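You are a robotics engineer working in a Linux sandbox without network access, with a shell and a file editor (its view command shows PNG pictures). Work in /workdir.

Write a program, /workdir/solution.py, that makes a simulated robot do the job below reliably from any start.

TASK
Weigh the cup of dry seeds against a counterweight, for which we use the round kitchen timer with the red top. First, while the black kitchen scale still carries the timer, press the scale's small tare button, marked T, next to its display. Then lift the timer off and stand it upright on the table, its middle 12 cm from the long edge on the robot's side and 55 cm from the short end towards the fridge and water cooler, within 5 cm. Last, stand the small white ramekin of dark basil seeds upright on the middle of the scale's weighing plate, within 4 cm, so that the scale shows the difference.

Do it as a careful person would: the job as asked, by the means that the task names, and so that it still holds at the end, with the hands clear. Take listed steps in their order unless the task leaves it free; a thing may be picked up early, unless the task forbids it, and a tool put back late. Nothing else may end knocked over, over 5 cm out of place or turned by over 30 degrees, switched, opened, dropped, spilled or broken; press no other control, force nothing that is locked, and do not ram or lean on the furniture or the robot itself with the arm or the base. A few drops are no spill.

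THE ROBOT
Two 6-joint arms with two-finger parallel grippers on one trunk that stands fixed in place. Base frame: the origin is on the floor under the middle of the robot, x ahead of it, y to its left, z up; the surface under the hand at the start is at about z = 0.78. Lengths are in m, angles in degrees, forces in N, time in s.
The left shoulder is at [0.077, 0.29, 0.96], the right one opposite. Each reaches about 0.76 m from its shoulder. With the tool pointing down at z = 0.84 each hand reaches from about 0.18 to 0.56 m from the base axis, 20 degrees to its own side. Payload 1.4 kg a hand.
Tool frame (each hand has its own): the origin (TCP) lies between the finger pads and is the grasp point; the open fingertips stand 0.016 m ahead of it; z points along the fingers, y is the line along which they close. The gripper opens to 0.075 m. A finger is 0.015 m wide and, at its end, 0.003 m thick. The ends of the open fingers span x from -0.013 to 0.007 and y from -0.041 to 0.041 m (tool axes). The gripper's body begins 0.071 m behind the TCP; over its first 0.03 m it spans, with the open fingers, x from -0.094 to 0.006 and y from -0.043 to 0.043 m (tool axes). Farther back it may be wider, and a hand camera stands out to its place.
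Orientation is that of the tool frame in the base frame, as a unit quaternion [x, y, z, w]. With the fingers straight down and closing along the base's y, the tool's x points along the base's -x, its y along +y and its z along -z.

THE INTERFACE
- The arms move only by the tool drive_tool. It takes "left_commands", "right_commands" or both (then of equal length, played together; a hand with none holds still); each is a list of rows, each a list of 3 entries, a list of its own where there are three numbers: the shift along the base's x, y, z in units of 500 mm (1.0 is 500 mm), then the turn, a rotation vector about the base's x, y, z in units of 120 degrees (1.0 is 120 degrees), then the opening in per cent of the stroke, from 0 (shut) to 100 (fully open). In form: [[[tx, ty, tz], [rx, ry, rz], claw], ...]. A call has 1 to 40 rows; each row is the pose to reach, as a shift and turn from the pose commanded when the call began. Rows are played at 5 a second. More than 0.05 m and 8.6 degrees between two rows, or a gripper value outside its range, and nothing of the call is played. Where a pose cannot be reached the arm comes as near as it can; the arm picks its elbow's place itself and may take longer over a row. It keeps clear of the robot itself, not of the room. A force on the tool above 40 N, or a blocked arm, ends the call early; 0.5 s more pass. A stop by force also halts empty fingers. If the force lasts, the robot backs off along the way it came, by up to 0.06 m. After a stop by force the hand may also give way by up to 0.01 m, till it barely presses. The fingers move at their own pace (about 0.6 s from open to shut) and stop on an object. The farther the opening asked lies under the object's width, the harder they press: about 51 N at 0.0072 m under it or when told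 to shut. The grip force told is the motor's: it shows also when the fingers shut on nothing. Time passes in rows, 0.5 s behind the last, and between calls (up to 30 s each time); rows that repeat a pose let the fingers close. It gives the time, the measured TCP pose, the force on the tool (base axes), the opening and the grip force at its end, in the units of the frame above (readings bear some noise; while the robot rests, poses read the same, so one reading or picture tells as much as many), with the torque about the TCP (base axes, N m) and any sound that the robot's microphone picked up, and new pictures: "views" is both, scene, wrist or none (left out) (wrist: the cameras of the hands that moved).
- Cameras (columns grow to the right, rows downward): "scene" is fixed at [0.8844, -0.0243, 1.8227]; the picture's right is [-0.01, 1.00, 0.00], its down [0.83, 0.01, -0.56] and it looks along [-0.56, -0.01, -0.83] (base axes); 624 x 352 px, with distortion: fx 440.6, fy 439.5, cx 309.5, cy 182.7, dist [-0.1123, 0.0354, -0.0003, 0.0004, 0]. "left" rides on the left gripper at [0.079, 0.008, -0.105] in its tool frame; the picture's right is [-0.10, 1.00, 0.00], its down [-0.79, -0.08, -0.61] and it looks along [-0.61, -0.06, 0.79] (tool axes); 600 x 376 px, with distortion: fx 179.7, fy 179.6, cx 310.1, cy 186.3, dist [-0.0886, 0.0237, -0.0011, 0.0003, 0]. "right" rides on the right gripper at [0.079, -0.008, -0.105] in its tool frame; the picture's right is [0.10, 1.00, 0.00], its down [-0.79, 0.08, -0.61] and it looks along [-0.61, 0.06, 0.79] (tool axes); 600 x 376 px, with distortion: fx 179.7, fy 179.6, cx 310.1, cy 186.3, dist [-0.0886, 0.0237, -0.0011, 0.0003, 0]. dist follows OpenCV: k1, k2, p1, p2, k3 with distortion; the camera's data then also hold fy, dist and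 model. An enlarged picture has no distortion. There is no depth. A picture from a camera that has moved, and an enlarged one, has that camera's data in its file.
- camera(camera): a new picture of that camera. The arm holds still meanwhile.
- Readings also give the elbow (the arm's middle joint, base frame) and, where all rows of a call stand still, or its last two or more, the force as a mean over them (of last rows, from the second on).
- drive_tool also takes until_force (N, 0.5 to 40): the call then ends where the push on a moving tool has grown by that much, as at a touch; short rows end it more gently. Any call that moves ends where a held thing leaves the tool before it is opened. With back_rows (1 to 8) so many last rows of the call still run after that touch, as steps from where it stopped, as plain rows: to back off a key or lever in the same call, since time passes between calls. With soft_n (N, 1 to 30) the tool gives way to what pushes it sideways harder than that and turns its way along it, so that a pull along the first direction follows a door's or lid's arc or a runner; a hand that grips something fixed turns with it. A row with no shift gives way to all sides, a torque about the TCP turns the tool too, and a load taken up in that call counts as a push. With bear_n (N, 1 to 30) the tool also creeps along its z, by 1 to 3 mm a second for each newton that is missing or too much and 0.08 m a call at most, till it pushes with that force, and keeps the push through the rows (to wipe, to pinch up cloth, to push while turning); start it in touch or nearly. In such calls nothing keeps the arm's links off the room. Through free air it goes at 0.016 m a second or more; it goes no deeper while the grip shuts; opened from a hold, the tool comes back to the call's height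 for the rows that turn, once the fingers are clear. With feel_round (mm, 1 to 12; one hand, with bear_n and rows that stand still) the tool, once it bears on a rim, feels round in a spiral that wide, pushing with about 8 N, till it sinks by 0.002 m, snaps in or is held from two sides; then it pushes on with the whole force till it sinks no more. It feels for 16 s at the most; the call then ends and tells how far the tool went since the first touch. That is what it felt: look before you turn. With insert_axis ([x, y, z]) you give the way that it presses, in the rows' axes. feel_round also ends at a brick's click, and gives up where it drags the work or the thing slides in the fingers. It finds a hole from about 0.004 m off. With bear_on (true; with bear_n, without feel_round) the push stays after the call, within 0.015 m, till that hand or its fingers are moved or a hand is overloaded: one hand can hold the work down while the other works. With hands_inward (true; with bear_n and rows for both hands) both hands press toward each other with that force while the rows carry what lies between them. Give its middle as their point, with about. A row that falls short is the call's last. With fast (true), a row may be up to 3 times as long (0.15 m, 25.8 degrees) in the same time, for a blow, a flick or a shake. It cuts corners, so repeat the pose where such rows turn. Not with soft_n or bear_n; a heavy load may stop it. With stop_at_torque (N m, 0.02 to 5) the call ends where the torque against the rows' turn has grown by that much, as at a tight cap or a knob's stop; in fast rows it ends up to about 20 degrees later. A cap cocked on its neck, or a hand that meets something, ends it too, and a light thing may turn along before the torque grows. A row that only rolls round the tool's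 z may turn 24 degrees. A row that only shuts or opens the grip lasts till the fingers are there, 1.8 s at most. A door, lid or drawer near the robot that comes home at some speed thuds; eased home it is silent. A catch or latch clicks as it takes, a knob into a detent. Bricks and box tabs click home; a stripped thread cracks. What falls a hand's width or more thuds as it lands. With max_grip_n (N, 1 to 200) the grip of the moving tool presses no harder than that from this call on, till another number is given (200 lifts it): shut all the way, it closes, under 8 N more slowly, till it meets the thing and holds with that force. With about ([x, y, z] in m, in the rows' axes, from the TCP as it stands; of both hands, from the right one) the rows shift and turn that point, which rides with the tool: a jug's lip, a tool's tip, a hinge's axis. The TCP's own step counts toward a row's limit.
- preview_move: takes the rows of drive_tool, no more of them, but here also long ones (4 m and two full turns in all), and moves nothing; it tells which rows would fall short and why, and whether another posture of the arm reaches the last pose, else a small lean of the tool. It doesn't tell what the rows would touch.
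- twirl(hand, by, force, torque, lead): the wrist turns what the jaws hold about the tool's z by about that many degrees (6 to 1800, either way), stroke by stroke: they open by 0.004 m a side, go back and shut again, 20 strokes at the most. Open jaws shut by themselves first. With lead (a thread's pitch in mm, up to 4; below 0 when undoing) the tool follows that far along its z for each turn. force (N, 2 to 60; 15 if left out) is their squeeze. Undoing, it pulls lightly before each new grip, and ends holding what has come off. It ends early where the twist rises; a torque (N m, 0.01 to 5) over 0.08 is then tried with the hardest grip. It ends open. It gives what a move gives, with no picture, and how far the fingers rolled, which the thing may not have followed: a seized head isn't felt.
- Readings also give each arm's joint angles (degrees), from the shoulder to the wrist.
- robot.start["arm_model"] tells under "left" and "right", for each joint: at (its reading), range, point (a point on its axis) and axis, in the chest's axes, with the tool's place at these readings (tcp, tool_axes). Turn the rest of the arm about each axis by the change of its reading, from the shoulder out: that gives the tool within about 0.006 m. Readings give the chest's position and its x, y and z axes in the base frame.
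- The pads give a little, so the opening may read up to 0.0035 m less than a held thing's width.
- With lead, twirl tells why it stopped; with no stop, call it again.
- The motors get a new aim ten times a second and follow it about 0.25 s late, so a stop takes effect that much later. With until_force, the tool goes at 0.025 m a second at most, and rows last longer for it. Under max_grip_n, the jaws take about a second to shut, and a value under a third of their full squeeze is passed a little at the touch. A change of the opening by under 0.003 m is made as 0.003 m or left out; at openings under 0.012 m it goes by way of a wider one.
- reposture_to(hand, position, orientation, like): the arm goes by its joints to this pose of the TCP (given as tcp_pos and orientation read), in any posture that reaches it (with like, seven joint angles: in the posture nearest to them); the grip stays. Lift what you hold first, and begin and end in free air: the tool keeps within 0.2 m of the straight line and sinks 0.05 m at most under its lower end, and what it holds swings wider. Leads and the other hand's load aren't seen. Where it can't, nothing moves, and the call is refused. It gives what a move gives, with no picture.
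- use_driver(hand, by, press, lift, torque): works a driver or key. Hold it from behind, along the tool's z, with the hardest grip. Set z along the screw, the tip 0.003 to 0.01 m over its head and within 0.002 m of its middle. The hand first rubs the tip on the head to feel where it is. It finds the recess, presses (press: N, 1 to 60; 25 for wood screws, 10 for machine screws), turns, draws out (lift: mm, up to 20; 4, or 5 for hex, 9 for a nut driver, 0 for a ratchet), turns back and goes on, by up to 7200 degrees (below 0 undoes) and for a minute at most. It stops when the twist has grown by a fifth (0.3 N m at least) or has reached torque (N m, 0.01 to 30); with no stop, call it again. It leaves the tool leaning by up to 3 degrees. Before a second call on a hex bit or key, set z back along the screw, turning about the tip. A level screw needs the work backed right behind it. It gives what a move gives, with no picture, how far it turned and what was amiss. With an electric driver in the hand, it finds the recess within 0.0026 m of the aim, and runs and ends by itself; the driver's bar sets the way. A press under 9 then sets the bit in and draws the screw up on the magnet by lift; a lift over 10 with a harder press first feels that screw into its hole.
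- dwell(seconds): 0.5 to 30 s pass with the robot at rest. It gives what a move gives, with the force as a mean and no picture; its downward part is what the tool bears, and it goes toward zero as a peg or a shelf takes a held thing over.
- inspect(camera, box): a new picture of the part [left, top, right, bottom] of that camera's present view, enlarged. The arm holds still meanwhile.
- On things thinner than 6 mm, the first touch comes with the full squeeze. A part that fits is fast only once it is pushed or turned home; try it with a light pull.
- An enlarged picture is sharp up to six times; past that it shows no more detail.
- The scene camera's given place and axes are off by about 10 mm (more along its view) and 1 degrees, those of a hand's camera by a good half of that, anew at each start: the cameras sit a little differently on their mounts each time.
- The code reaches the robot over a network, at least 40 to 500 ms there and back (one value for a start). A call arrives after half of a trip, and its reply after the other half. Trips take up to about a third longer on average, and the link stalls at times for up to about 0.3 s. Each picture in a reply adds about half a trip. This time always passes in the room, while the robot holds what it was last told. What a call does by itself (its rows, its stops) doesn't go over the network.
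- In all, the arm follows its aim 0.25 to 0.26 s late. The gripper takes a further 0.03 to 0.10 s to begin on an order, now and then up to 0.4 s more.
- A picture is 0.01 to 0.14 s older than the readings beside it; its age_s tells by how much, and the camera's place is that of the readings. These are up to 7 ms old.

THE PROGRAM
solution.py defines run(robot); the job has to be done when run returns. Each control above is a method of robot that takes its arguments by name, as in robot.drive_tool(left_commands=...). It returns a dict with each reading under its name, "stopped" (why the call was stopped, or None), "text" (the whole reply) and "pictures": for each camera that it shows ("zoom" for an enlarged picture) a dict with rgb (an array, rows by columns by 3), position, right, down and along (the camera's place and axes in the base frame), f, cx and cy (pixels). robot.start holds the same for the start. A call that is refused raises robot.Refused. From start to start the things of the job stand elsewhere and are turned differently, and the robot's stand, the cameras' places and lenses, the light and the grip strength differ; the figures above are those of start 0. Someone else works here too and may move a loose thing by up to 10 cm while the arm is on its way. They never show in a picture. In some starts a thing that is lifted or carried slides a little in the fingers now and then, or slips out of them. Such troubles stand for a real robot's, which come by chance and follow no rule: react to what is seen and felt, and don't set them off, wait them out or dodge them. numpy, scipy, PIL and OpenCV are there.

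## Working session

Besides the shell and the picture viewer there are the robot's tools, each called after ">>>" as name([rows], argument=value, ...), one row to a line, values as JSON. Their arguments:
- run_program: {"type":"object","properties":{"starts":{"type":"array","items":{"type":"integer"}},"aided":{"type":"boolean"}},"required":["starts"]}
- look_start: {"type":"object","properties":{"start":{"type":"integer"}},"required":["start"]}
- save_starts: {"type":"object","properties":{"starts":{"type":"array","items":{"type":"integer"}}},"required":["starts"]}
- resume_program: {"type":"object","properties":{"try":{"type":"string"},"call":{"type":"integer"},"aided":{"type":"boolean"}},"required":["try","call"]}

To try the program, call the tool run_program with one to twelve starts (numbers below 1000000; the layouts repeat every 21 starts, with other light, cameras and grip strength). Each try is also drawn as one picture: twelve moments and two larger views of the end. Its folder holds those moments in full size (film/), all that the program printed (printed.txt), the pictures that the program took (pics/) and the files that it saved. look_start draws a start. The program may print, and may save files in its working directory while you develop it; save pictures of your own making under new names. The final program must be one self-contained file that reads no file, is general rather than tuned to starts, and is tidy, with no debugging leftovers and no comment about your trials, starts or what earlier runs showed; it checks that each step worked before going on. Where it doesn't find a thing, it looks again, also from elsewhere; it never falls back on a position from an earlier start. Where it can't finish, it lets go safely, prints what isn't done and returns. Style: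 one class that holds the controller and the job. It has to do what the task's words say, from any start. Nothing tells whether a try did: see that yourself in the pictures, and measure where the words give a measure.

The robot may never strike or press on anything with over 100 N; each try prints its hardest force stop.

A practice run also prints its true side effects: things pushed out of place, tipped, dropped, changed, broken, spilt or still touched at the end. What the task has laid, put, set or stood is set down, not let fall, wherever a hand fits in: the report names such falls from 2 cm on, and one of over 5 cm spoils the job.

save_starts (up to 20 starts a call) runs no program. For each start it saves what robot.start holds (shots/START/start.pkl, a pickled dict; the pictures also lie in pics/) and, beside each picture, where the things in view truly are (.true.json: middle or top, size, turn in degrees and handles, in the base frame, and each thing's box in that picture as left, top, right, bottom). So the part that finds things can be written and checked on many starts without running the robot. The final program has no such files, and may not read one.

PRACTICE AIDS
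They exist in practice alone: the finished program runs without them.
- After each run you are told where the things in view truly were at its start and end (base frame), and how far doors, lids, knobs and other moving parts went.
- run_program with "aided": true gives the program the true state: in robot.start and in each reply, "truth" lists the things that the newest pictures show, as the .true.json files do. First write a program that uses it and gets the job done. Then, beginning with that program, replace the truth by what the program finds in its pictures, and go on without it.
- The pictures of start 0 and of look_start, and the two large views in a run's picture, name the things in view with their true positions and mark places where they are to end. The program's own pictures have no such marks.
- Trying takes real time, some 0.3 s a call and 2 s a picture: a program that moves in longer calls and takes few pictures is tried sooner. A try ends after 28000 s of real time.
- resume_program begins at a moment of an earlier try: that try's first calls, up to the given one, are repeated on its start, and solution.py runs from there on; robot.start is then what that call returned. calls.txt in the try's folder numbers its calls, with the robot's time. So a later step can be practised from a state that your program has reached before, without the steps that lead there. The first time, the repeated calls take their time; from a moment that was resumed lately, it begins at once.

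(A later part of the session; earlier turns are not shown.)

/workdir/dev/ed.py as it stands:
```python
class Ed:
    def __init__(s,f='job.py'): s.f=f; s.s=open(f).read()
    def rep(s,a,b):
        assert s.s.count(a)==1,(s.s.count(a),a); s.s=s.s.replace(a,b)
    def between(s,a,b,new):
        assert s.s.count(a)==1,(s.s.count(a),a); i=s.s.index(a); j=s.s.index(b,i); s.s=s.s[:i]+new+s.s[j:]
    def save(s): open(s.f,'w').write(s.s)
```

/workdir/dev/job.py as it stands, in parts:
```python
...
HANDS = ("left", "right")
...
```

```bash
cd /workdir; sed -n '/^5[5-9] \|^6[0-9] \|^7[0-9] \|^8[0-9] \|^9[0-5] /p' runs/021_start2103/trace.txt | cut -c1-215; echo; sed -n '/^7[0-9] \|^8[0-4] \|^10[5-9] \|^11[0-9] /p' runs/021_start2117/trace.txt | cut -c1-215
```

```text
56 left _blind<search_near<home_in<pick timer [0.4061 -0.0509 0.8069] [-3.3 -4.7 -0.0] q1.00 guess [0.409 -0.061 0.789]
57 t76.0 move<home_in<pick l d[-28.9 -24.1 -2.2] p[0.3952 -0.0415 0.9076] F[2.1 -2.4 -0.1] w0.0750 g0 ti[0.403 -0.03 0.815] t0 me[0.447 -0.234 0.803] t0  
59 left _blind<search_near<home_in<pick timer [0.4029 -0.0515 0.8106] [-3.8 -4.5 -0.0] q0.99 guess [0.407 -0.061 0.789]
60 t77.2 move<home_in<pick l d[-2.8 -1.0 -6.2] p[0.3926 -0.043 0.9009] F[4.7 -4.5 0.2] w0.0750 g0 ti[0.403 -0.03 0.815] t0 me[0.447 -0.234 0.803] t0  
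62 left follow<home_in<pick timer [0.4023 -0.0508 0.8108] [-3.8 -4.3 -0.0] q1.00 guess [0.403 -0.052 0.811]
63 t80.8 pick l d[2.8 -7.5 -63.5] p[0.3971 -0.052 0.8488] F[0.4 1.4 1.9] w0.0750 g0 ti[0.403 -0.03 0.815] t0 me[0.447 -0.234 0.803] t0  
65 left follow<pick timer [0.3985 -0.0508 0.8093] [-4.5 -4.7 -0.0] q0.90 guess [0.401 -0.055 0.811]
66 t82.3 pick l d[-4.3 5.6 -13.6] p[0.3915 -0.0464 0.8334] F[-5.0 4.9 0.5] w0.0750 g0 ti[0.403 -0.03 0.815] t0 me[0.447 -0.234 0.803] t0  
68 left follow<pick timer [0.3991 -0.0499 0.8098] [-4.8 -5.0 -0.0] q0.76 guess [0.398 -0.052 0.809]
69 t84.2 grip<pick l d[0.0 0.0 0.0] p[0.3914 -0.0466 0.8336] F[-0.7 0.9 1.7] w0.0607 g54 ti[0.4 -0.032 0.815] t0 me[0.447 -0.234 0.803] t0  
70 left hanging<carry timer [0.0038 -0.0024 -0.0245] [0.4 -0.8 -0.0] q0.62 guess [0.006 -0.001 -0.025]
71 t86.0 move<carry l d[1.4 -3.9 29.6] p[0.3895 -0.0471 0.856] F[-4.4 5.3 -2.1] w0.0607 g54 ti[0.398 -0.032 0.839] t10 me[0.447 -0.234 0.803] t0  
72 t86.9 move<carry l d[3.3 -3.4 7.2] p[0.3914 -0.0496 0.8612] F[-1.9 2.7 -2.4] w0.0607 g55 ti[0.4 -0.034 0.844] t10 me[0.447 -0.234 0.803] t0  
73 left hanging<carry timer [0.004 -0.0024 -0.0245] [0.5 -0.9 -0.0] q0.64 guess [0.004 -0.002 -0.024]
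74 t91.3 move<carry l d[-63.7 183.1 2.0] p[0.327 0.1302 0.8619] F[3.3 -2.5 -3.8] w0.0607 g54 ti[0.329 0.139 0.847] t10 me[0.447 -0.234 0.803] t0  
75 t92.5 touch_down<set_down l d[0.0 0.0 -10.0] p[0.3283 0.1295 0.8578] F[-0.5 -0.6 0.2] w0.0607 g54 ti[0.331 0.138 0.843] t9 me[0.447 -0.234 0.803] t0  
76 t93.6 touch_down<set_down l d[0.0 0.0 -10.0] p[0.3283 0.1287 0.8478] F[0.0 -1.2 0.6] w0.0607 g53 ti[0.331 0.138 0.834] t9 me[0.447 -0.234 0.803] t0  
77 t94.8 touch_down<set_down l d[0.0 0.0 -10.0] p[0.3284 0.1288 0.8385] F[0.0 -0.1 0.0] w0.0607 g54 ti[0.331 0.138 0.824] t9 me[0.447 -0.234 0.803] t0  
78 t96.0 touch_down<set_down l d[0.0 0.0 -10.0] p[0.3282 0.1289 0.8279] F[-2.1 0.1 1.3] w0.0607 g54 ti[0.331 0.138 0.814] t9 me[0.447 -0.234 0.803] t0  
79 t97.2 touch_down<set_down l d[0.0 0.0 -10.0] p[0.3283 0.1296 0.818] F[-0.6 -1.1 0.8] w0.0607 g54 ti[0.332 0.139 0.804] t9 me[0.447 -0.234 0.803] t0  
80 t98.3 touch_down<set_down l d[0.0 0.0 -10.0] p[0.3302 0.1281 0.8146] F[-3.5 0.8 6.9] w0.0607 g54 ti[0.334 0.138 0.801] t8 me[0.447 -0.234 0.803] t0  
81 t99.5 touch_down<set_down l d[0.0 0.0 -10.0] p[0.3373 0.1234 0.8136] F[-2.8 -0.3 13.3] w0.0607 g54 ti[0.341 0.133 0.8] t7 me[0.447 -0.234 0.803] t0  
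82 t100.5 touch_down<set_down l d[0.0 0.0 10.0] p[0.3372 0.1235 0.8144] F[-0.2 0.1 2.9] w0.0607 g54 ti[0.341 0.133 0.8] t7 me[0.447 -0.234 0.803] t0  
83 t101.9 grip<set_down l d[0.0 0.0 0.0] p[0.3368 0.1243 0.8143] F[0.2 -0.9 2.2] w0.0748 g0 ti[0.341 0.133 0.797] t0 me[0.447 -0.234 0.803] t0  
84 t103.9 move<rise<park<clear_hands l d[0.0 0.0 100.7] p[0.3289 0.1312 0.9024] F[0.0 0.5 -2.6] w0.0748 g0 ti[0.341 0.133 0.797] t0 me[0.447 -0.234 0.803] t0  
85 t104.8 move<rise<park<clear_hands l d[7.9 -6.9 12.6] p[0.3356 0.1245 0.9151] F[1.0 0.7 -1.6] w0.0748 g0 ti[0.341 0.133 0.797] t0 me[0.447 -0.234 0.803] t0  
86 t107.6 move<park<clear_hands l d[-55.6 295.5 104.9] p[0.2823 0.4156 1.0253] F[-3.5 -2.1 -3.3] w0.0748 g0 ti[0.341 0.133 0.797] t0 me[0.447 -0.234 0.803] t0  
87 t111.8 move<clear_hands<<genexpr> l d[-212.3 134.4 -15.3] p[0.0718 0.5498 1.0105] F[0.3 -1.7 -1.2] w0.0748 g0 ti[0.341 0.133 0.797] t0 me[0.447 -0.234 0.803] t0  
89 scene _blind<<genexpr><find timer [0.3624 0.1404 0.7799] [-0.7 -0.7 -0.0] q1.00 guess [0.366 0.144 0.789]
90 t116.3 move<park<home_in<pick l d[208.2 -129.8 9.5] p[0.2767 0.4227 1.0191] F[-0.5 -0.3 0.0] w0.0748 g0 ti[0.341 0.133 0.797] t0 me[0.447 -0.234 0.803] t0  
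91 t119.1 move<home_in<pick l d[81.7 -280.2 -104.1] p[0.3607 0.1441 0.9186] F[-1.4 0.9 1.1] w0.0748 g0 ti[0.341 0.133 0.797] t0 me[0.447 -0.234 0.803] t0  
93 left _blind<search_near<home_in<pick timer [0.3516 0.1195 0.7856] [-2.0 -5.0 0.0] q1.00 guess [0.342 0.124 0.789]
94 t120.3 move<home_in<pick l d[-24.5 -17.5 -3.6] p[0.3389 0.1268 0.9118] F[4.2 -3.0 2.0] w0.0748 g0 ti[0.341 0.133 0.797] t0 me[0.447 -0.234 0.803] t0  

70 left follow<pick timer [0.4013 -0.0505 0.8095] [-4.0 -6.2 0.0] q0.68 guess [0.4 -0.052 0.808]
71 t98.3 pick l d[1.5 2.9 8.3] p[0.3939 -0.0456 0.8319] F[5.7 -6.4 -1.7] w0.0750 g0 ti[0.403 -0.03 0.815] t0 me[0.381 -0.187 0.803] t0  
73 left follow<pick timer [0.4023 -0.0493 0.8104] [-4.2 -6.5 0.0] q0.82 guess [0.401 -0.05 0.809]
74 t100.4 pick l d[2.4 1.9 4.3] p[0.3956 -0.0429 0.8359] F[3.7 -5.2 -1.3] w0.0750 g0 ti[0.403 -0.03 0.815] t0 me[0.381 -0.187 0.803] t0  
76 left follow<pick timer [0.4023 -0.0492 0.8107] [-4.2 -6.5 0.0] q0.81 guess [0.402 -0.049 0.81]
77 t102.8 grip<pick l d[0.0 0.0 0.0] p[0.396 -0.0424 0.8356] F[-0.1 0.1 -0.4] w0.0607 g53 ti[0.403 -0.03 0.815] t0 me[0.381 -0.187 0.803] t0  
78 left hanging<carry timer [0.0038 -0.0039 -0.0263] [0.4 -0.2 0.0] q0.67 guess [0.003 -0.005 -0.026]
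79 t106.3 move<carry l d[1.8 -3.8 30.2] p[0.4046 -0.0544 0.8875] F[0.6 -0.7 0.1] w0.0000 g41 ti[0.416 -0.02 0.815] t0 me[0.381 -0.187 0.803] t0 stopped in row 3 (left hand): the held thing left the tool; the command
80 t108.1 grip<set_down l d[0.0 0.0 0.0] p[0.404 -0.0535 0.8866] F[1.7 -1.7 1.0] w0.0750 g0 ti[0.416 -0.02 0.815] t0 me[0.381 -0.187 0.803] t0  
81 t109.2 move<rise<park<clear_hands l d[0.0 0.0 28.4] p[0.4022 -0.0523 0.9042] F[-0.6 0.7 -2.5] w0.0750 g0 ti[0.416 -0.02 0.815] t0 me[0.381 -0.187 0.803] t0  
82 t113.3 move<park<clear_hands l d[-122.2 472.3 115.8] p[0.2817 0.4169 1.0305] F[-3.1 -1.7 -3.5] w0.0750 g0 ti[0.416 -0.02 0.815] t0 me[0.381 -0.187 0.803] t0  
83 t117.6 move<clear_hands<<genexpr> l d[-211.7 133.1 -20.5] p[0.0701 0.5494 1.0104] F[1.0 -3.0 -2.0] w0.0750 g0 ti[0.416 -0.02 0.815] t0 me[0.381 -0.187 0.803] t0  
105 left follow<pick timer [0.4142 -0.04 0.8109] [-3.9 -6.5 -0.0] q0.62 guess [0.414 -0.042 0.81]
106 t143.4 pick l d[1.5 1.8 8.5] p[0.4054 -0.0329 0.8302] F[3.2 -3.3 -2.1] w0.0750 g0 ti[0.416 -0.02 0.815] t0 me[0.381 -0.187 0.803] t0  
108 left follow<pick timer [0.4159 -0.0385 0.812] [-3.9 -6.4 -0.0] q0.61 guess [0.414 -0.04 0.811]
109 t145.5 pick l d[4.8 -0.3 7.3] p[0.409 -0.0328 0.8353] F[-0.2 -0.4 -2.2] w0.0750 g0 ti[0.416 -0.02 0.815] t0 me[0.381 -0.187 0.803] t0  
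111 left follow<pick timer [0.4158 -0.038 0.8112] [-3.7 -6.2 -0.0] q0.60 guess [0.416 -0.038 0.812]
112 t148.2 grip<pick l d[0.0 0.0 0.0] p[0.4093 -0.0328 0.8358] F[0.8 -2.1 0.1] w0.0609 g53 ti[0.416 -0.02 0.815] t0 me[0.381 -0.187 0.803] t0  
113 left hanging<carry timer [0.0038 -0.0036 -0.0257] [0.4 0.1 -0.0] q0.54 guess [0.004 -0.004 -0.025]
114 t150.3 move<carry l d[1.6 -3.5 30.2] p[0.4099 -0.0322 0.8689] F[-4.4 6.0 -3.1] w0.0609 g53 ti[0.417 -0.016 0.851] t9 me[0.381 -0.187 0.803] t0  
115 t151.4 move<carry l d[1.0 -4.1 -2.9] p[0.4098 -0.0346 0.8661] F[-4.4 5.7 -1.7] w0.0609 g53 ti[0.417 -0.018 0.848] t9 me[0.381 -0.187 0.803] t0  
116 left hanging<carry timer [0.0034 -0.0035 -0.0252] [0.4 0.1 -0.0] q0.62 guess [0.004 -0.004 -0.026]
117 t155.8 move<carry l d[-55.3 170.6 -0.1] p[0.3533 0.1308 0.8637] F[3.3 -3.6 -2.0] w0.0609 g53 ti[0.356 0.14 0.846] t9 me[0.381 -0.187 0.803] t0  
118 t157.0 move<carry l d[1.2 5.2 2.3] p[0.3557 0.1357 0.8672] F[4.8 -4.3 -3.0] w0.0609 g53 ti[0.358 0.144 0.849] t8 me[0.381 -0.187 0.803] t0  
119 t158.3 touch_down<set_down l d[0.0 0.0 -10.0] p[0.3576 0.1351 0.864] F[-0.2 -0.8 -0.1] w0.0609 g53 ti[0.36 0.144 0.846] t7 me[0.381 -0.187 0.803] t0  
```

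```bash
cd /workdir/dev; python3 - <<'E'
from ed import Ed
e=Ed()
e.rep('''        self.offsets = dict.fromkeys(HANDS, np.zeros(3))        # from where a thing was seen to where it was taken
''','''        self.offsets = dict.fromkeys(HANDS, np.zeros(3))        # from where a thing was seen to where a hand took it
''')
e.rep('''        """The offset of a thing that a hand has taken, if it is the arm's own error: a small one, or one that
        comes again. Otherwise the thing has been moved, and none is known.
        """
''','''        """The arm's own error, from how far off a hand found a thing.

        An offset counts if it is small or comes again; otherwise the thing has been moved.
        """
''')
e.save()
E
awk 'length>120' job.py; python3 -c "import job"; diff job_v6.py job.py; cp job.py ../solution.py; cp job.py job_v7.py; md5sum ../solution.py
```

```text
21a22
> ARM_ERROR = 0.04                                # how differently a hand and a distant camera may see one place
400a402
>         self.offsets = dict.fromkeys(HANDS, np.zeros(3))        # from where a thing was seen to where a hand took it
589,590c591,595
<     def find(self, name):
<         """Search the table for a thing, with the scene camera and, failing that, with the hands'."""
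---
>     def find(self, *names):
>         """Search the table for things, with the scene camera and, failing that, with the hands'.
> 
>         All are taken from one view, so that they share its error. Returns the first one's pose.
>         """
592,594c597,599
<             if self.glance(camera, name):
<                 return self.poses[name]
<         raise Trouble(f"the {name} isn't to be seen standing")
---
>             if all(self.glance(camera, name) for name in names):
>                 return self.poses[names[0]]
>         raise Trouble(f"no view shows the {' and the '.join(names)} standing")
672,674c677,679
<     def route(self, name, goal):
<         """Places for the thing's base on its way to the goal, just clear of what lies under it."""
<         start, radius = self.poses[name], THINGS[name]["radius"]
---
>     def route(self, name, start, goal):
>         """Places for the thing's base on its way from a pose to the goal, just clear of what lies under it."""
>         radius = THINGS[name]["radius"]
690c695
<         return corners + [np.r_[goal[:2], height]]
---
>         return np.array([*corners, np.r_[goal[:2], height]])
697,698c702,703
<     def carry(self, hand, name, slant, goal):
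<         """Carry the held thing low to just over the goal, watching that it doesn't slide in the fingers."""
---
>     def carry(self, hand, name, slant, route):
>         """Carry the held thing along a route, watching that it doesn't slide in the fingers."""
703c708
<         for count, corner in enumerate(self.route(name, goal)):
---
>         for count, corner in enumerate(route):
740a746,754
>     def own_offset(self, hand, offset):
>         """The arm's own error, from how far off a hand found a thing.
> 
>         An offset counts if it is small or comes again; otherwise the thing has been moved.
>         """
>         earlier, self.offsets[hand] = self.offsets[hand], offset
>         own = np.linalg.norm(offset[:2]) < ARM_ERROR or apart(offset, earlier) < ARM_ERROR / 2
>         return offset if own else np.zeros(3)
> 
742c756
<         """Stand a thing at the goal. A small offset between where it was seen and taken is the arm's own."""
---
>         """Stand a thing at the goal."""
748,750c762,764
<         if apart(self.poses[name], seen) < 0.03:
<             goal = goal + self.poses[name][:3] - seen[:3]
<         self.carry(hand, name, slant, goal)
---
>         taken = self.poses[name]
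>         offset = self.own_offset(hand, taken[:3] - seen[:3])
>         self.carry(hand, name, slant, self.route(name, taken - np.r_[offset, 0, 0, 0], goal) + offset)
812,813c826,827
<         """Whether a thing is seen standing at its goal; if not, it is brought there."""
<         pose = self.find(name)
---
>         """Whether a thing was seen standing at its goal; if not, it is brought there."""
>         pose = self.poses[name]
822,824c836,841
<         return (("scale" not in self.undone or self.tare(attempt))
<                 and self.place("timer", spot, attempt)
<                 and self.place("ramekin", placed(self.find("scale"), PLATE_MIDDLE), attempt))
---
>         if "scale" in self.undone and not self.tare(attempt):
>             return False
>         self.find("timer")
>         if not self.place("timer", spot, attempt):
>             return False
>         return self.place("ramekin", placed(self.find("scale", "ramekin"), PLATE_MIDDLE), attempt)
dec7ad89886b49fee462f7c65dd7bdb5  ../solution.py
```

>>> run_program(starts=[4200,4201,4202,4203,4204,4205,4206,4207,4208,4209,4210])

```text
start 4200: the program ran to its end; ended at 177 s after 125 calls; force stops 0; side effects: none; picture: runs/022_start4200/film.png
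truly, at the start (base frame, m): kitchen scale tare button middle [0.299, -0.035, 0.799], slid to -0.0 (shut 0.0, open 0.002); kitchen timer middle [0.403, 0.02, 0.815], turned -90.0 degrees; table front strip top [0.375, 0.0, 0.78], turned -90.0 degrees; ramekin middle [0.358, -0.145, 0.803], turned 94.0 degrees; kitchen scale pan top [0.403, 0.02, 0.798], turned -90.0 degrees; dial middle [0.403, 0.02, 0.846], turned to 0.0 degrees (shut 0.0, open 355.0); kitchen scale middle [0.385, 0.02, 0.789], turned -90.0 degrees; clear plastic tub middle [0.65, 0.0, 0.812], turned -88.0 degrees; artificial flower bunch middle [0.644, -0.192, 0.877], turned -90.0 degrees; coconut jelly middle [0.649, 0.0, 0.79]; glass mug middle [0.612, 0.432, 0.846], turned 110.0 degrees; woven flower basket middle [0.657, -0.185, 0.826], turned -90.0 degrees
truly, at the end (base frame, m): kitchen scale tare button middle [0.299, -0.035, 0.799], slid to -0.0 (shut 0.0, open 0.002); kitchen timer middle [0.369, 0.197, 0.797], turned -68.0 degrees; table front strip top [0.375, 0.0, 0.78], turned -90.0 degrees; ramekin middle [0.41, 0.03, 0.821], turned 104.0 degrees; kitchen scale pan top [0.403, 0.02, 0.798], turned -90.0 degrees
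truly, parts that move: kitchen scale tare button slides from 0 (shut) to 2 (open) mm: -0 at the start, -0 to 0.5 on the way, -0 at the end; dial turns from 0 (shut) to 355 (open) degrees: 0 at the start, 0 to 0 on the way, 0 at the end
Done: the scale is tared, the timer stands at its place and the ramekin on the plate.

start 4201: the program ran to its end; ended at 159 s after 133 calls; force stops 0; side effects: none; picture: runs/022_start4201/film.png
truly, at the start (base frame, m): kitchen scale tare button middle [0.349, -0.035, 0.799], slid to -0.0 (shut 0.0, open 0.002); kitchen timer middle [0.453, 0.02, 0.815], turned -90.0 degrees; table front strip top [0.425, 0.0, 0.78], turned -90.0 degrees; ramekin middle [0.448, -0.242, 0.803], turned 60.0 degrees; dial middle [0.453, 0.02, 0.846], turned to 0.0 degrees (shut 0.0, open 355.0); kitchen scale middle [0.435, 0.02, 0.789], turned -90.0 degrees; artificial flower bunch middle [0.694, -0.193, 0.877], turned -90.0 degrees; woven flower basket middle [0.707, -0.185, 0.826], turned -90.0 degrees; clear plastic tub middle [0.7, 0.0, 0.812], turned -88.0 degrees
truly, at the end (base frame, m): kitchen scale tare button middle [0.349, -0.035, 0.799], slid to -0.0 (shut 0.0, open 0.002); kitchen timer middle [0.418, 0.194, 0.797], turned -70.0 degrees; table front strip top [0.425, 0.0, 0.78], turned -90.0 degrees; ramekin middle [0.462, 0.018, 0.821], turned 83.0 degrees; kitchen scale pan top [0.453, 0.02, 0.798], turned -90.0 degrees
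truly, parts that move: kitchen scale tare button slides from 0 (shut) to 2 (open) mm: -0 at the start, -0 to 1.1 on the way, -0 at the end; dial turns from 0 (shut) to 355 (open) degrees: 0 at the start, 0 to 0 on the way, 0 at the end
Done: the scale is tared, the timer stands at its place and the ramekin on the plate.

start 4202: the program ran to its end; ended at 176 s after 136 calls; force stops 0; side effects: none; picture: runs/022_start4202/film.png
truly, at the start (base frame, m): kitchen scale tare button middle [0.299, -0.135, 0.799], slid to -0.0 (shut 0.0, open 0.002); kitchen timer middle [0.403, -0.08, 0.815], turned -90.0 degrees; table front strip top [0.375, -0.1, 0.78], turned -90.0 degrees; ramekin middle [0.435, -0.321, 0.803], turned -87.0 degrees; kitchen scale pan top [0.403, -0.08, 0.798], turned -90.0 degrees; dial middle [0.403, -0.08, 0.846], turned to 0.0 degrees (shut 0.0, open 355.0); kitchen scale middle [0.385, -0.08, 0.789], turned -90.0 degrees; artificial flower bunch middle [0.644, -0.293, 0.877], turned -90.0 degrees; woven flower basket middle [0.657, -0.285, 0.826], turned -90.0 degrees; clear plastic tub middle [0.65, -0.1, 0.812], turned -88.0 degrees; coconut jelly middle [0.649, -0.1, 0.79]
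truly, at the end (base frame, m): kitchen scale tare button middle [0.299, -0.135, 0.799], slid to -0.0 (shut 0.0, open 0.002); kitchen timer middle [0.376, 0.092, 0.797], turned -76.0 degrees; table front strip top [0.375, -0.1, 0.78], turned -90.0 degrees; ramekin middle [0.411, -0.092, 0.821], turned -56.0 degrees; kitchen scale pan top [0.403, -0.08, 0.798], turned -90.0 degrees
truly, parts that move: kitchen scale tare button slides from 0 (shut) to 2 (open) mm: -0 at the start, -0 to 1.4 on the way, -0 at the end; dial turns from 0 (shut) to 355 (open) degrees: 0 at the start, 0 to 0 on the way, 0 at the end
Done: the scale is tared, the timer stands at its place and the ramekin on the plate.

start 4203: the program ran to its end; ended at 184 s after 136 calls; force stops 0; side effects: none; picture: runs/022_start4203/film.png
truly, at the start (base frame, m): kitchen scale tare button middle [0.299, -0.085, 0.799], slid to -0.0 (shut 0.0, open 0.002); kitchen timer middle [0.403, -0.03, 0.815], turned -90.0 degrees; table front strip top [0.375, -0.05, 0.78], turned -90.0 degrees; ramekin middle [0.447, -0.234, 0.803], turned -24.0 degrees; kitchen scale pan top [0.403, -0.03, 0.798], turned -90.0 degrees; dial middle [0.403, -0.03, 0.846], turned to 0.0 degrees (shut 0.0, open 355.0); kitchen scale middle [0.385, -0.03, 0.789], turned -90.0 degrees; artificial flower bunch middle [0.644, -0.243, 0.877], turned -90.0 degrees; clear plastic tub middle [0.65, -0.05, 0.812], turned -88.0 degrees
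truly, at the end (base frame, m): kitchen scale tare button middle [0.299, -0.085, 0.799], slid to -0.0 (shut 0.0, open 0.002); kitchen timer middle [0.366, 0.139, 0.797], turned -74.0 degrees; table front strip top [0.375, -0.05, 0.78], turned -90.0 degrees; ramekin middle [0.412, -0.043, 0.821], turned -2.0 degrees; kitchen scale pan top [0.403, -0.03, 0.798], turned -90.0 degrees
truly, parts that move: kitchen scale tare button slides from 0 (shut) to 2 (open) mm: -0 at the start, -0 to 0.9 on the way, -0 at the end; dial turns from 0 (shut) to 355 (open) degrees: 0 at the start, 0 to 0 on the way, 0 at the end
Done: the scale is tared, the timer stands at its place and the ramekin on the plate.

start 4204: the program ran to its end; ended at 175 s after 136 calls; force stops 0; side effects: none; picture: runs/022_start4204/film.png
truly, at the start (base frame, m): kitchen scale tare button middle [0.399, -0.035, 0.799], slid to -0.0 (shut 0.0, open 0.002); kitchen timer middle [0.503, 0.02, 0.815], turned -90.0 degrees; table front strip top [0.475, 0.0, 0.78], turned -90.0 degrees; ramekin middle [0.41, -0.161, 0.803], turned -121.0 degrees; kitchen scale pan top [0.503, 0.02, 0.798], turned -90.0 degrees; dial middle [0.503, 0.02, 0.846], turned to 0.0 degrees (shut 0.0, open 355.0); kitchen scale middle [0.485, 0.02, 0.789], turned -90.0 degrees
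truly, at the end (base frame, m): kitchen scale tare button middle [0.399, -0.035, 0.799], slid to -0.0 (shut 0.0, open 0.002); kitchen timer middle [0.472, 0.193, 0.797], turned -71.0 degrees; table front strip top [0.475, 0.0, 0.78], turned -90.0 degrees; ramekin middle [0.509, 0.031, 0.821], turned -110.0 degrees; kitchen scale pan top [0.503, 0.02, 0.798], turned -90.0 degrees
truly, parts that move: kitchen scale tare button slides from 0 (shut) to 2 (open) mm: -0 at the start, -0 to -0 on the way, -0 at the end; dial turns from 0 (shut) to 355 (open) degrees: 0 at the start, 0 to 0 on the way, 0 at the end
Done: the scale is tared, the timer stands at its place and the ramekin on the plate.

start 4205: the program ran to its end; ended at 176 s after 135 calls; force stops 0; side effects: none; picture: runs/022_start4205/film.png
truly, at the start (base frame, m): kitchen scale tare button middle [0.399, -0.085, 0.799], slid to -0.0 (shut 0.0, open 0.002); kitchen timer middle [0.503, -0.03, 0.815], turned -90.0 degrees; table front strip top [0.475, -0.05, 0.78], turned -90.0 degrees; ramekin middle [0.448, -0.268, 0.803], turned -14.0 degrees; kitchen scale pan top [0.503, -0.03, 0.798], turned -90.0 degrees; dial middle [0.503, -0.03, 0.846], turned to 0.0 degrees (shut 0.0, open 355.0); kitchen scale middle [0.485, -0.03, 0.789], turned -90.0 degrees; artificial flower bunch middle [0.744, -0.243, 0.877], turned -90.0 degrees
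truly, at the end (base frame, m): kitchen scale tare button middle [0.399, -0.085, 0.799], slid to -0.0 (shut 0.0, open 0.002); kitchen timer middle [0.48, 0.153, 0.797], turned -75.0 degrees; table front strip top [0.475, -0.05, 0.78], turned -90.0 degrees; ramekin middle [0.509, -0.024, 0.821], turned 9.0 degrees; kitchen scale pan top [0.503, -0.03, 0.798], turned -90.0 degrees
truly, parts that move: kitchen scale tare button slides from 0 (shut) to 2 (open) mm: -0 at the start, -0 to 0.1 on the way, -0 at the end; dial turns from 0 (shut) to 355 (open) degrees: 0 at the start, 0 to 0 on the way, 0 at the end
Done: the scale is tared, the timer stands at its place and the ramekin on the plate.

start 4206: the program ran to its end; ended at 248 s after 189 calls; force stops 0; side effects: none; picture: runs/022_start4206/film.png
truly, at the start (base frame, m): kitchen scale tare button middle [0.299, -0.085, 0.799], slid to -0.0 (shut 0.0, open 0.002); kitchen timer middle [0.403, -0.03, 0.815], turned -90.0 degrees; table front strip top [0.375, -0.05, 0.78], turned -90.0 degrees; ramekin middle [0.452, -0.285, 0.803], turned -77.0 degrees; kitchen scale pan top [0.403, -0.03, 0.798], turned -90.0 degrees; dial middle [0.403, -0.03, 0.846], turned to 0.0 degrees (shut 0.0, open 355.0); kitchen scale middle [0.385, -0.03, 0.789], turned -90.0 degrees; artificial flower bunch middle [0.644, -0.243, 0.877], turned -90.0 degrees; woven flower basket middle [0.657, -0.235, 0.826], turned -90.0 degrees; clear plastic tub middle [0.65, -0.05, 0.812], turned -88.0 degrees; coconut jelly middle [0.649, -0.05, 0.79]
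truly, at the end (base frame, m): kitchen scale tare button middle [0.299, -0.085, 0.799], slid to -0.0 (shut 0.0, open 0.002); kitchen timer middle [0.388, 0.145, 0.797], turned -72.0 degrees; table front strip top [0.375, -0.05, 0.78], turned -90.0 degrees; ramekin middle [0.411, -0.018, 0.821], turned -59.0 degrees; kitchen scale pan top [0.403, -0.03, 0.798], turned -90.0 degrees
truly, parts that move: kitchen scale tare button slides from 0 (shut) to 2 (open) mm: -0 at the start, -0 to 0.9 on the way, -0 at the end; dial turns from 0 (shut) to 355 (open) degrees: 0 at the start, 0 to 1 on the way, 1 at the end
Looking again: the ramekin has slid in the fingers.
Looking again: the ramekin has slid in the fingers.
Done: the scale is tared, the timer stands at its place and the ramekin on the plate.

start 4207: the program ran to its end; ended at 197 s after 167 calls; force stops 0; side effects: none; picture: runs/022_start4207/film.png
truly, at the start (base frame, m): kitchen scale tare button middle [0.349, -0.085, 0.799], slid to -0.0 (shut 0.0, open 0.002); kitchen timer middle [0.453, -0.03, 0.815], turned -90.0 degrees; table front strip top [0.425, -0.05, 0.78], turned -90.0 degrees; ramekin middle [0.544, -0.268, 0.803], turned 5.0 degrees; kitchen scale pan top [0.453, -0.03, 0.798], turned -90.0 degrees; dial middle [0.453, -0.03, 0.846], turned to 0.0 degrees (shut 0.0, open 355.0); kitchen scale middle [0.435, -0.03, 0.789], turned -90.0 degrees; artificial flower bunch middle [0.694, -0.243, 0.877], turned -90.0 degrees; woven flower basket middle [0.707, -0.235, 0.826], turned -90.0 degrees; clear plastic tub middle [0.7, -0.05, 0.812], turned -88.0 degrees; coconut jelly middle [0.699, -0.05, 0.79]
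truly, at the end (base frame, m): kitchen scale tare button middle [0.349, -0.085, 0.799], slid to -0.0 (shut 0.0, open 0.002); kitchen timer middle [0.421, 0.152, 0.797], turned -68.0 degrees; table front strip top [0.425, -0.05, 0.78], turned -90.0 degrees; ramekin middle [0.463, -0.023, 0.821], turned 32.0 degrees; kitchen scale pan top [0.453, -0.03, 0.798], turned -90.0 degrees
truly, parts that move: kitchen scale tare button slides from 0 (shut) to 2 (open) mm: -0 at the start, -0 to -0 on the way, -0 at the end; dial turns from 0 (shut) to 355 (open) degrees: 0 at the start, 0 to 0 on the way, 0 at the end
Looking again: the ramekin has slid in the fingers.
Done: the scale is tared, the timer stands at its place and the ramekin on the plate.

start 4208: the program ran to its end; ended at 182 s after 135 calls; force stops 0; side effects: none; picture: runs/022_start4208/film.png
truly, at the start (base frame, m): kitchen scale tare button middle [0.349, -0.085, 0.799], slid to -0.0 (shut 0.0, open 0.002); kitchen timer middle [0.453, -0.03, 0.815], turned -90.0 degrees; ramekin middle [0.489, -0.253, 0.803], turned 75.0 degrees; dial middle [0.453, -0.03, 0.846], turned to 0.0 degrees (shut 0.0, open 355.0); kitchen scale middle [0.435, -0.03, 0.789], turned -90.0 degrees; artificial flower bunch middle [0.694, -0.243, 0.877], turned -90.0 degrees
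truly, at the end (base frame, m): kitchen scale tare button middle [0.349, -0.085, 0.799], slid to -0.0 (shut 0.0, open 0.002); kitchen timer middle [0.426, 0.144, 0.797], turned -73.0 degrees; table front strip top [0.425, -0.05, 0.78], turned -90.0 degrees; ramekin middle [0.469, -0.035, 0.821], turned 98.0 degrees; kitchen scale pan top [0.453, -0.03, 0.798], turned -90.0 degrees
truly, parts that move: kitchen scale tare button slides from 0 (shut) to 2 (open) mm: -0 at the start, -0 to 0.6 on the way, -0 at the end; dial turns from 0 (shut) to 355 (open) degrees: 0 at the start, 0 to 0 on the way, 0 at the end
Done: the scale is tared, the timer stands at its place and the ramekin on the plate.

start 4209: the program ran to its end; ended at 151 s after 124 calls; force stops 0; side effects: none; picture: runs/022_start4209/film.png
truly, at the start (base frame, m): kitchen scale tare button middle [0.299, -0.085, 0.799], slid to -0.0 (shut 0.0, open 0.002); kitchen timer middle [0.403, -0.03, 0.815], turned -90.0 degrees; table front strip top [0.375, -0.05, 0.78], turned -90.0 degrees; ramekin middle [0.372, -0.2, 0.803], turned -148.0 degrees; kitchen scale pan top [0.403, -0.03, 0.798], turned -90.0 degrees; dial middle [0.403, -0.03, 0.846], turned to 0.0 degrees (shut 0.0, open 355.0); kitchen scale middle [0.385, -0.03, 0.789], turned -90.0 degrees; artificial flower bunch middle [0.644, -0.243, 0.877], turned -90.0 degrees; woven flower basket middle [0.657, -0.235, 0.826], turned -90.0 degrees
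truly, at the end (base frame, m): kitchen scale tare button middle [0.299, -0.085, 0.799], slid to -0.0 (shut 0.0, open 0.002); kitchen timer middle [0.37, 0.148, 0.797], turned -72.0 degrees; table front strip top [0.375, -0.05, 0.78], turned -90.0 degrees; ramekin middle [0.409, -0.038, 0.821], turned -136.0 degrees; kitchen scale pan top [0.403, -0.03, 0.798], turned -90.0 degrees
truly, parts that move: kitchen scale tare button slides from 0 (shut) to 2 (open) mm: -0 at the start, -0 to 0.9 on the way, -0 at the end; dial turns from 0 (shut) to 355 (open) degrees: 0 at the start, 0 to 0 on the way, 0 at the end
Done: the scale is tared, the timer stands at its place and the ramekin on the plate.

start 4210: the program ran to its end; ended at 201 s after 127 calls; force stops 0; side effects: none; picture: runs/022_start4210/film.png
truly, at the start (base frame, m): kitchen scale tare button middle [0.349, -0.085, 0.799], slid to -0.0 (shut 0.0, open 0.002); kitchen timer middle [0.453, -0.03, 0.815], turned -90.0 degrees; table front strip top [0.425, -0.05, 0.78], turned -90.0 degrees; ramekin middle [0.522, -0.201, 0.803], turned 127.0 degrees; kitchen scale pan top [0.453, -0.03, 0.798], turned -90.0 degrees; dial middle [0.453, -0.03, 0.846], turned to 0.0 degrees (shut 0.0, open 355.0); kitchen scale middle [0.435, -0.03, 0.789], turned -90.0 degrees; artificial flower bunch middle [0.694, -0.243, 0.877], turned -90.0 degrees
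truly, at the end (base frame, m): kitchen scale tare button middle [0.349, -0.085, 0.799], slid to -0.0 (shut 0.0, open 0.002); kitchen timer middle [0.427, 0.147, 0.797], turned -72.0 degrees; table front strip top [0.425, -0.05, 0.78], turned -90.0 degrees; ramekin middle [0.46, -0.032, 0.821], turned 144.0 degrees; kitchen scale pan top [0.453, -0.03, 0.798], turned -90.0 degrees
truly, parts that move: kitchen scale tare button slides from 0 (shut) to 2 (open) mm: -0 at the start, -0 to 0.4 on the way, -0 at the end; dial turns from 0 (shut) to 355 (open) degrees: 0 at the start, 0 to 0 on the way, 0 at the end
Done: the scale is tared, the timer stands at its place and the ramekin on the plate.
```

>>> run_program(starts=[4211,4212,4213,4214,4215,4216,4217,4218,4219,4220])

```text
start 4211: the program ran to its end; ended at 174 s after 139 calls; force stops 0; side effects: none; picture: runs/023_start4211/film.png
truly, at the start (base frame, m): kitchen scale tare button middle [0.399, -0.085, 0.799], slid to -0.0 (shut 0.0, open 0.002); kitchen timer middle [0.503, -0.03, 0.815], turned -90.0 degrees; table front strip top [0.475, -0.05, 0.78], turned -90.0 degrees; ramekin middle [0.501, -0.204, 0.803], turned 164.0 degrees; dial middle [0.503, -0.03, 0.846], turned to 0.0 degrees (shut 0.0, open 355.0); kitchen scale middle [0.485, -0.03, 0.789], turned -90.0 degrees
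truly, at the end (base frame, m): kitchen scale tare button middle [0.399, -0.085, 0.799], slid to -0.0 (shut 0.0, open 0.002); kitchen timer middle [0.482, 0.157, 0.797], turned -72.0 degrees; table front strip top [0.475, -0.05, 0.78], turned -90.0 degrees; ramekin middle [0.512, -0.019, 0.821], turned 180.0 degrees; kitchen scale pan top [0.503, -0.03, 0.798], turned -90.0 degrees
truly, parts that move: kitchen scale tare button slides from 0 (shut) to 2 (open) mm: -0 at the start, -0 to 0.5 on the way, -0 at the end; dial turns from 0 (shut) to 355 (open) degrees: 0 at the start, 0 to 0.1 on the way, 0.1 at the end
Done: the scale is tared, the timer stands at its place and the ramekin on the plate.

start 4212: the program ran to its end; ended at 196 s after 136 calls; force stops 0; side effects: none; picture: runs/023_start4212/film.png
truly, at the start (base frame, m): kitchen scale tare button middle [0.349, -0.085, 0.799], slid to -0.0 (shut 0.0, open 0.002); kitchen timer middle [0.453, -0.03, 0.815], turned -90.0 degrees; table front strip top [0.425, -0.05, 0.78], turned -90.0 degrees; ramekin middle [0.472, -0.316, 0.803], turned 17.0 degrees; dial middle [0.453, -0.03, 0.846], turned to 0.0 degrees (shut 0.0, open 355.0); kitchen scale middle [0.435, -0.03, 0.789], turned -90.0 degrees; artificial flower bunch middle [0.694, -0.243, 0.877], turned -90.0 degrees
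truly, at the end (base frame, m): kitchen scale tare button middle [0.349, -0.085, 0.799], slid to -0.0 (shut 0.0, open 0.002); kitchen timer middle [0.426, 0.148, 0.797], turned -72.0 degrees; table front strip top [0.425, -0.05, 0.78], turned -90.0 degrees; ramekin middle [0.464, -0.033, 0.821], turned 46.0 degrees; kitchen scale pan top [0.453, -0.03, 0.798], turned -90.0 degrees
truly, parts that move: kitchen scale tare button slides from 0 (shut) to 2 (open) mm: -0 at the start, -0 to 0.3 on the way, -0 at the end; dial turns from 0 (shut) to 355 (open) degrees: 0 at the start, 0 to 0 on the way, 0 at the end
Done: the scale is tared, the timer stands at its place and the ramekin on the plate.

start 4213: the program ran to its end; ended at 182 s after 134 calls; force stops 0; side effects: none; picture: runs/023_start4213/film.png
truly, at the start (base frame, m): kitchen scale tare button middle [0.299, -0.035, 0.799], slid to -0.0 (shut 0.0, open 0.002); kitchen timer middle [0.403, 0.02, 0.815], turned -90.0 degrees; table front strip top [0.375, 0.0, 0.78], turned -90.0 degrees; ramekin middle [0.468, -0.248, 0.803], turned 7.0 degrees; kitchen scale pan top [0.403, 0.02, 0.798], turned -90.0 degrees; dial middle [0.403, 0.02, 0.846], turned to 0.0 degrees (shut 0.0, open 355.0); kitchen scale middle [0.385, 0.02, 0.789], turned -90.0 degrees; artificial flower bunch middle [0.644, -0.193, 0.877], turned -90.0 degrees; woven flower basket middle [0.657, -0.185, 0.826], turned -90.0 degrees; clear plastic tub middle [0.65, 0.0, 0.812], turned -88.0 degrees; coconut jelly middle [0.649, 0.0, 0.79]
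truly, at the end (base frame, m): kitchen scale tare button middle [0.299, -0.035, 0.799], slid to -0.0 (shut 0.0, open 0.002); kitchen timer middle [0.369, 0.205, 0.797], turned -68.0 degrees; table front strip top [0.375, 0.0, 0.78], turned -90.0 degrees; ramekin middle [0.41, 0.006, 0.821], turned 40.0 degrees; kitchen scale pan top [0.403, 0.02, 0.798], turned -90.0 degrees
truly, parts that move: kitchen scale tare button slides from 0 (shut) to 2 (open) mm: -0 at the start, -0 to 0.6 on the way, -0 at the end; dial turns from 0 (shut) to 355 (open) degrees: 0 at the start, 0 to 0.1 on the way, 0.1 at the end
Done: the scale is tared, the timer stands at its place and the ramekin on the plate.

start 4214: the program ran to its end; ended at 173 s after 131 calls; force stops 0; side effects: none; picture: runs/023_start4214/film.png
truly, at the start (base frame, m): kitchen scale tare button middle [0.349, -0.085, 0.799], slid to -0.0 (shut 0.0, open 0.002); kitchen timer middle [0.453, -0.03, 0.815], turned -90.0 degrees; table front strip top [0.425, -0.05, 0.78], turned -90.0 degrees; ramekin middle [0.461, -0.264, 0.803], turned -132.0 degrees; kitchen scale pan top [0.453, -0.03, 0.798], turned -90.0 degrees; dial middle [0.453, -0.03, 0.846], turned to 0.0 degrees (shut 0.0, open 355.0); kitchen scale middle [0.435, -0.03, 0.789], turned -90.0 degrees; artificial flower bunch middle [0.694, -0.243, 0.877], turned -90.0 degrees; woven flower basket middle [0.707, -0.235, 0.826], turned -90.0 degrees
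truly, at the end (base frame, m): kitchen scale tare button middle [0.349, -0.085, 0.799], slid to -0.0 (shut 0.0, open 0.002); kitchen timer middle [0.422, 0.152, 0.797], turned -72.0 degrees; table front strip top [0.425, -0.05, 0.78], turned -90.0 degrees; ramekin middle [0.468, -0.031, 0.821], turned -108.0 degrees; kitchen scale pan top [0.453, -0.03, 0.798], turned -90.0 degrees
truly, parts that move: kitchen scale tare button slides from 0 (shut) to 2 (open) mm: -0 at the start, -0 to 0.2 on the way, -0 at the end; dial turns from 0 (shut) to 355 (open) degrees: 0 at the start, 0 to 0 on the way, 0 at the end
Done: the scale is tared, the timer stands at its place and the ramekin on the plate.

start 4215: the program ran to its end; ended at 186 s after 147 calls; force stops 0; side effects: none; picture: runs/023_start4215/film.png
truly, at the start (base frame, m): kitchen scale tare button middle [0.349, -0.085, 0.799], slid to -0.0 (shut 0.0, open 0.002); kitchen timer middle [0.453, -0.03, 0.815], turned -90.0 degrees; table front strip top [0.425, -0.05, 0.78], turned -90.0 degrees; ramekin middle [0.41, -0.287, 0.803], turned -60.0 degrees; kitchen scale pan top [0.453, -0.03, 0.798], turned -90.0 degrees; dial middle [0.453, -0.03, 0.846], turned to 0.0 degrees (shut 0.0, open 355.0); kitchen scale middle [0.435, -0.03, 0.789], turned -90.0 degrees; artificial flower bunch middle [0.694, -0.243, 0.877], turned -90.0 degrees; woven flower basket middle [0.707, -0.235, 0.826], turned -90.0 degrees
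truly, at the end (base frame, m): kitchen scale tare button middle [0.349, -0.085, 0.799], slid to -0.0 (shut 0.0, open 0.002); kitchen timer middle [0.43, 0.151, 0.797], turned -72.0 degrees; table front strip top [0.425, -0.05, 0.78], turned -90.0 degrees; ramekin middle [0.46, -0.035, 0.821], turned -37.0 degrees; kitchen scale pan top [0.453, -0.03, 0.798], turned -90.0 degrees
truly, parts that move: kitchen scale tare button slides from 0 (shut) to 2 (open) mm: -0 at the start, -0 to 1.1 on the way, -0 at the end; dial turns from 0 (shut) to 355 (open) degrees: 0 at the start, 0 to 0 on the way, 0 at the end
Done: the scale is tared, the timer stands at its place and the ramekin on the plate.

start 4216: the program ran to its end; ended at 188 s after 141 calls; force stops 0; side effects: none; picture: runs/023_start4216/film.png
truly, at the start (base frame, m): kitchen scale tare button middle [0.349, -0.085, 0.799], slid to -0.0 (shut 0.0, open 0.002); kitchen timer middle [0.453, -0.03, 0.815], turned -90.0 degrees; table front strip top [0.425, -0.05, 0.78], turned -90.0 degrees; ramekin middle [0.493, -0.259, 0.803], turned 72.0 degrees; kitchen scale pan top [0.453, -0.03, 0.798], turned -90.0 degrees; dial middle [0.453, -0.03, 0.846], turned to 0.0 degrees (shut 0.0, open 355.0); kitchen scale middle [0.435, -0.03, 0.789], turned -90.0 degrees; artificial flower bunch middle [0.694, -0.243, 0.877], turned -90.0 degrees
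truly, at the end (base frame, m): kitchen scale tare button middle [0.349, -0.085, 0.799], slid to -0.0 (shut 0.0, open 0.002); kitchen timer middle [0.422, 0.148, 0.797], turned -72.0 degrees; table front strip top [0.425, -0.05, 0.78], turned -90.0 degrees; ramekin middle [0.459, -0.048, 0.821], turned 93.0 degrees; kitchen scale pan top [0.453, -0.03, 0.798], turned -90.0 degrees
truly, parts that move: kitchen scale tare button slides from 0 (shut) to 2 (open) mm: -0 at the start, -0 to 0.2 on the way, -0 at the end; dial turns from 0 (shut) to 355 (open) degrees: 0 at the start, 0 to 0 on the way, 0 at the end
Done: the scale is tared, the timer stands at its place and the ramekin on the plate.

start 4217: the program ran to its end; ended at 167 s after 133 calls; force stops 0; side effects: none; picture: runs/023_start4217/film.png
truly, at the start (base frame, m): kitchen scale tare button middle [0.299, -0.085, 0.799], slid to -0.0 (shut 0.0, open 0.002); kitchen timer middle [0.403, -0.03, 0.815], turned -90.0 degrees; table front strip top [0.375, -0.05, 0.78], turned -90.0 degrees; ramekin middle [0.381, -0.187, 0.803], turned 9.0 degrees; kitchen scale pan top [0.403, -0.03, 0.798], turned -90.0 degrees; dial middle [0.403, -0.03, 0.846], turned to 0.0 degrees (shut 0.0, open 355.0); kitchen scale middle [0.385, -0.03, 0.789], turned -90.0 degrees; artificial flower bunch middle [0.644, -0.243, 0.877], turned -90.0 degrees; woven flower basket middle [0.657, -0.235, 0.826], turned -90.0 degrees; clear plastic tub middle [0.65, -0.05, 0.812], turned -88.0 degrees; coconut jelly middle [0.649, -0.05, 0.79]
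truly, at the end (base frame, m): kitchen scale tare button middle [0.299, -0.085, 0.799], slid to -0.0 (shut 0.0, open 0.002); kitchen timer middle [0.376, 0.168, 0.797], turned -70.0 degrees; table front strip top [0.375, -0.05, 0.78], turned -90.0 degrees; ramekin middle [0.409, -0.027, 0.821], turned 24.0 degrees; kitchen scale pan top [0.403, -0.03, 0.798], turned -90.0 degrees
truly, parts that move: kitchen scale tare button slides from 0 (shut) to 2 (open) mm: -0 at the start, -0 to 1.2 on the way, -0 at the end; dial turns from 0 (shut) to 355 (open) degrees: 0 at the start, 0 to 0 on the way, 0 at the end
Done: the scale is tared, the timer stands at its place and the ramekin on the plate.

start 4218: the program ran to its end; ended at 181 s after 130 calls; force stops 0; side effects: none; picture: runs/023_start4218/film.png
truly, at the start (base frame, m): kitchen scale tare button middle [0.349, -0.135, 0.799], slid to -0.0 (shut 0.0, open 0.002); kitchen timer middle [0.453, -0.08, 0.815], turned -90.0 degrees; table front strip top [0.425, -0.1, 0.78], turned -90.0 degrees; ramekin middle [0.493, -0.266, 0.803], turned -22.0 degrees; kitchen scale pan top [0.453, -0.08, 0.798], turned -90.0 degrees; dial middle [0.453, -0.08, 0.846], turned to 0.0 degrees (shut 0.0, open 355.0); kitchen scale middle [0.435, -0.08, 0.789], turned -90.0 degrees; artificial flower bunch middle [0.694, -0.293, 0.877], turned -90.0 degrees; woven flower basket middle [0.707, -0.285, 0.826], turned -90.0 degrees
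truly, at the end (base frame, m): kitchen scale tare button middle [0.349, -0.135, 0.799], slid to -0.0 (shut 0.0, open 0.002); kitchen timer middle [0.425, 0.086, 0.797], turned -75.0 degrees; table front strip top [0.425, -0.1, 0.78], turned -90.0 degrees; ramekin middle [0.454, -0.093, 0.821], turned -2.0 degrees; kitchen scale pan top [0.453, -0.08, 0.798], turned -90.0 degrees
truly, parts that move: kitchen scale tare button slides from 0 (shut) to 2 (open) mm: -0 at the start, -0 to 1 on the way, -0 at the end; dial turns from 0 (shut) to 355 (open) degrees: 0 at the start, 0 to 0 on the way, 0 at the end
Done: the scale is tared, the timer stands at its place and the ramekin on the plate.

start 4219: the program ran to its end; ended at 187 s after 130 calls; force stops 0; side effects: none; picture: runs/023_start4219/film.png
truly, at the start (base frame, m): kitchen scale tare button middle [0.349, -0.085, 0.799], slid to -0.0 (shut 0.0, open 0.002); kitchen timer middle [0.453, -0.03, 0.815], turned -90.0 degrees; table front strip top [0.425, -0.05, 0.78], turned -90.0 degrees; ramekin middle [0.504, -0.294, 0.803], turned -80.0 degrees; kitchen scale pan top [0.453, -0.03, 0.798], turned -90.0 degrees; dial middle [0.453, -0.03, 0.846], turned to 0.0 degrees (shut 0.0, open 355.0); kitchen scale middle [0.435, -0.03, 0.789], turned -90.0 degrees; artificial flower bunch middle [0.694, -0.243, 0.877], turned -90.0 degrees; woven flower basket middle [0.707, -0.235, 0.826], turned -90.0 degrees
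truly, at the end (base frame, m): kitchen scale tare button middle [0.349, -0.085, 0.799], slid to -0.0 (shut 0.0, open 0.002); kitchen timer middle [0.423, 0.152, 0.797], turned -72.0 degrees; table front strip top [0.425, -0.05, 0.78], turned -90.0 degrees; ramekin middle [0.459, -0.038, 0.821], turned -51.0 degrees; kitchen scale pan top [0.453, -0.03, 0.798], turned -90.0 degrees
truly, parts that move: kitchen scale tare button slides from 0 (shut) to 2 (open) mm: -0 at the start, -0 to 1.2 on the way, -0 at the end; dial turns from 0 (shut) to 355 (open) degrees: 0 at the start, 0 to 0 on the way, 0 at the end
Done: the scale is tared, the timer stands at its place and the ramekin on the plate.

start 4220: the program ran to its end; ended at 208 s after 167 calls; force stops 0; side effects: none; picture: runs/023_start4220/film.png
truly, at the start (base frame, m): kitchen scale tare button middle [0.349, -0.085, 0.799], slid to -0.0 (shut 0.0, open 0.002); kitchen timer middle [0.453, -0.03, 0.815], turned -90.0 degrees; table front strip top [0.425, -0.05, 0.78], turned -90.0 degrees; ramekin middle [0.42, -0.25, 0.803], turned 177.0 degrees; kitchen scale pan top [0.453, -0.03, 0.798], turned -90.0 degrees; dial middle [0.453, -0.03, 0.846], turned to 0.0 degrees (shut 0.0, open 355.0); kitchen scale middle [0.435, -0.03, 0.789], turned -90.0 degrees; artificial flower bunch middle [0.694, -0.243, 0.877], turned -90.0 degrees
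truly, at the end (base frame, m): kitchen scale tare button middle [0.349, -0.085, 0.799], slid to -0.0 (shut 0.0, open 0.002); kitchen timer middle [0.43, 0.152, 0.797], turned -71.0 degrees; table front strip top [0.425, -0.05, 0.78], turned -90.0 degrees; ramekin middle [0.464, -0.038, 0.821], turned -166.0 degrees; kitchen scale pan top [0.453, -0.03, 0.798], turned -90.0 degrees
truly, parts that move: kitchen scale tare button slides from 0 (shut) to 2 (open) mm: -0 at the start, -0 to 1.2 on the way, -0 at the end; dial turns from 0 (shut) to 355 (open) degrees: 0 at the start, 0 to 0 on the way, 0 at the end
Looking again: the ramekin has slid in the fingers.
Done: the scale is tared, the timer stands at its place and the ramekin on the plate.
```

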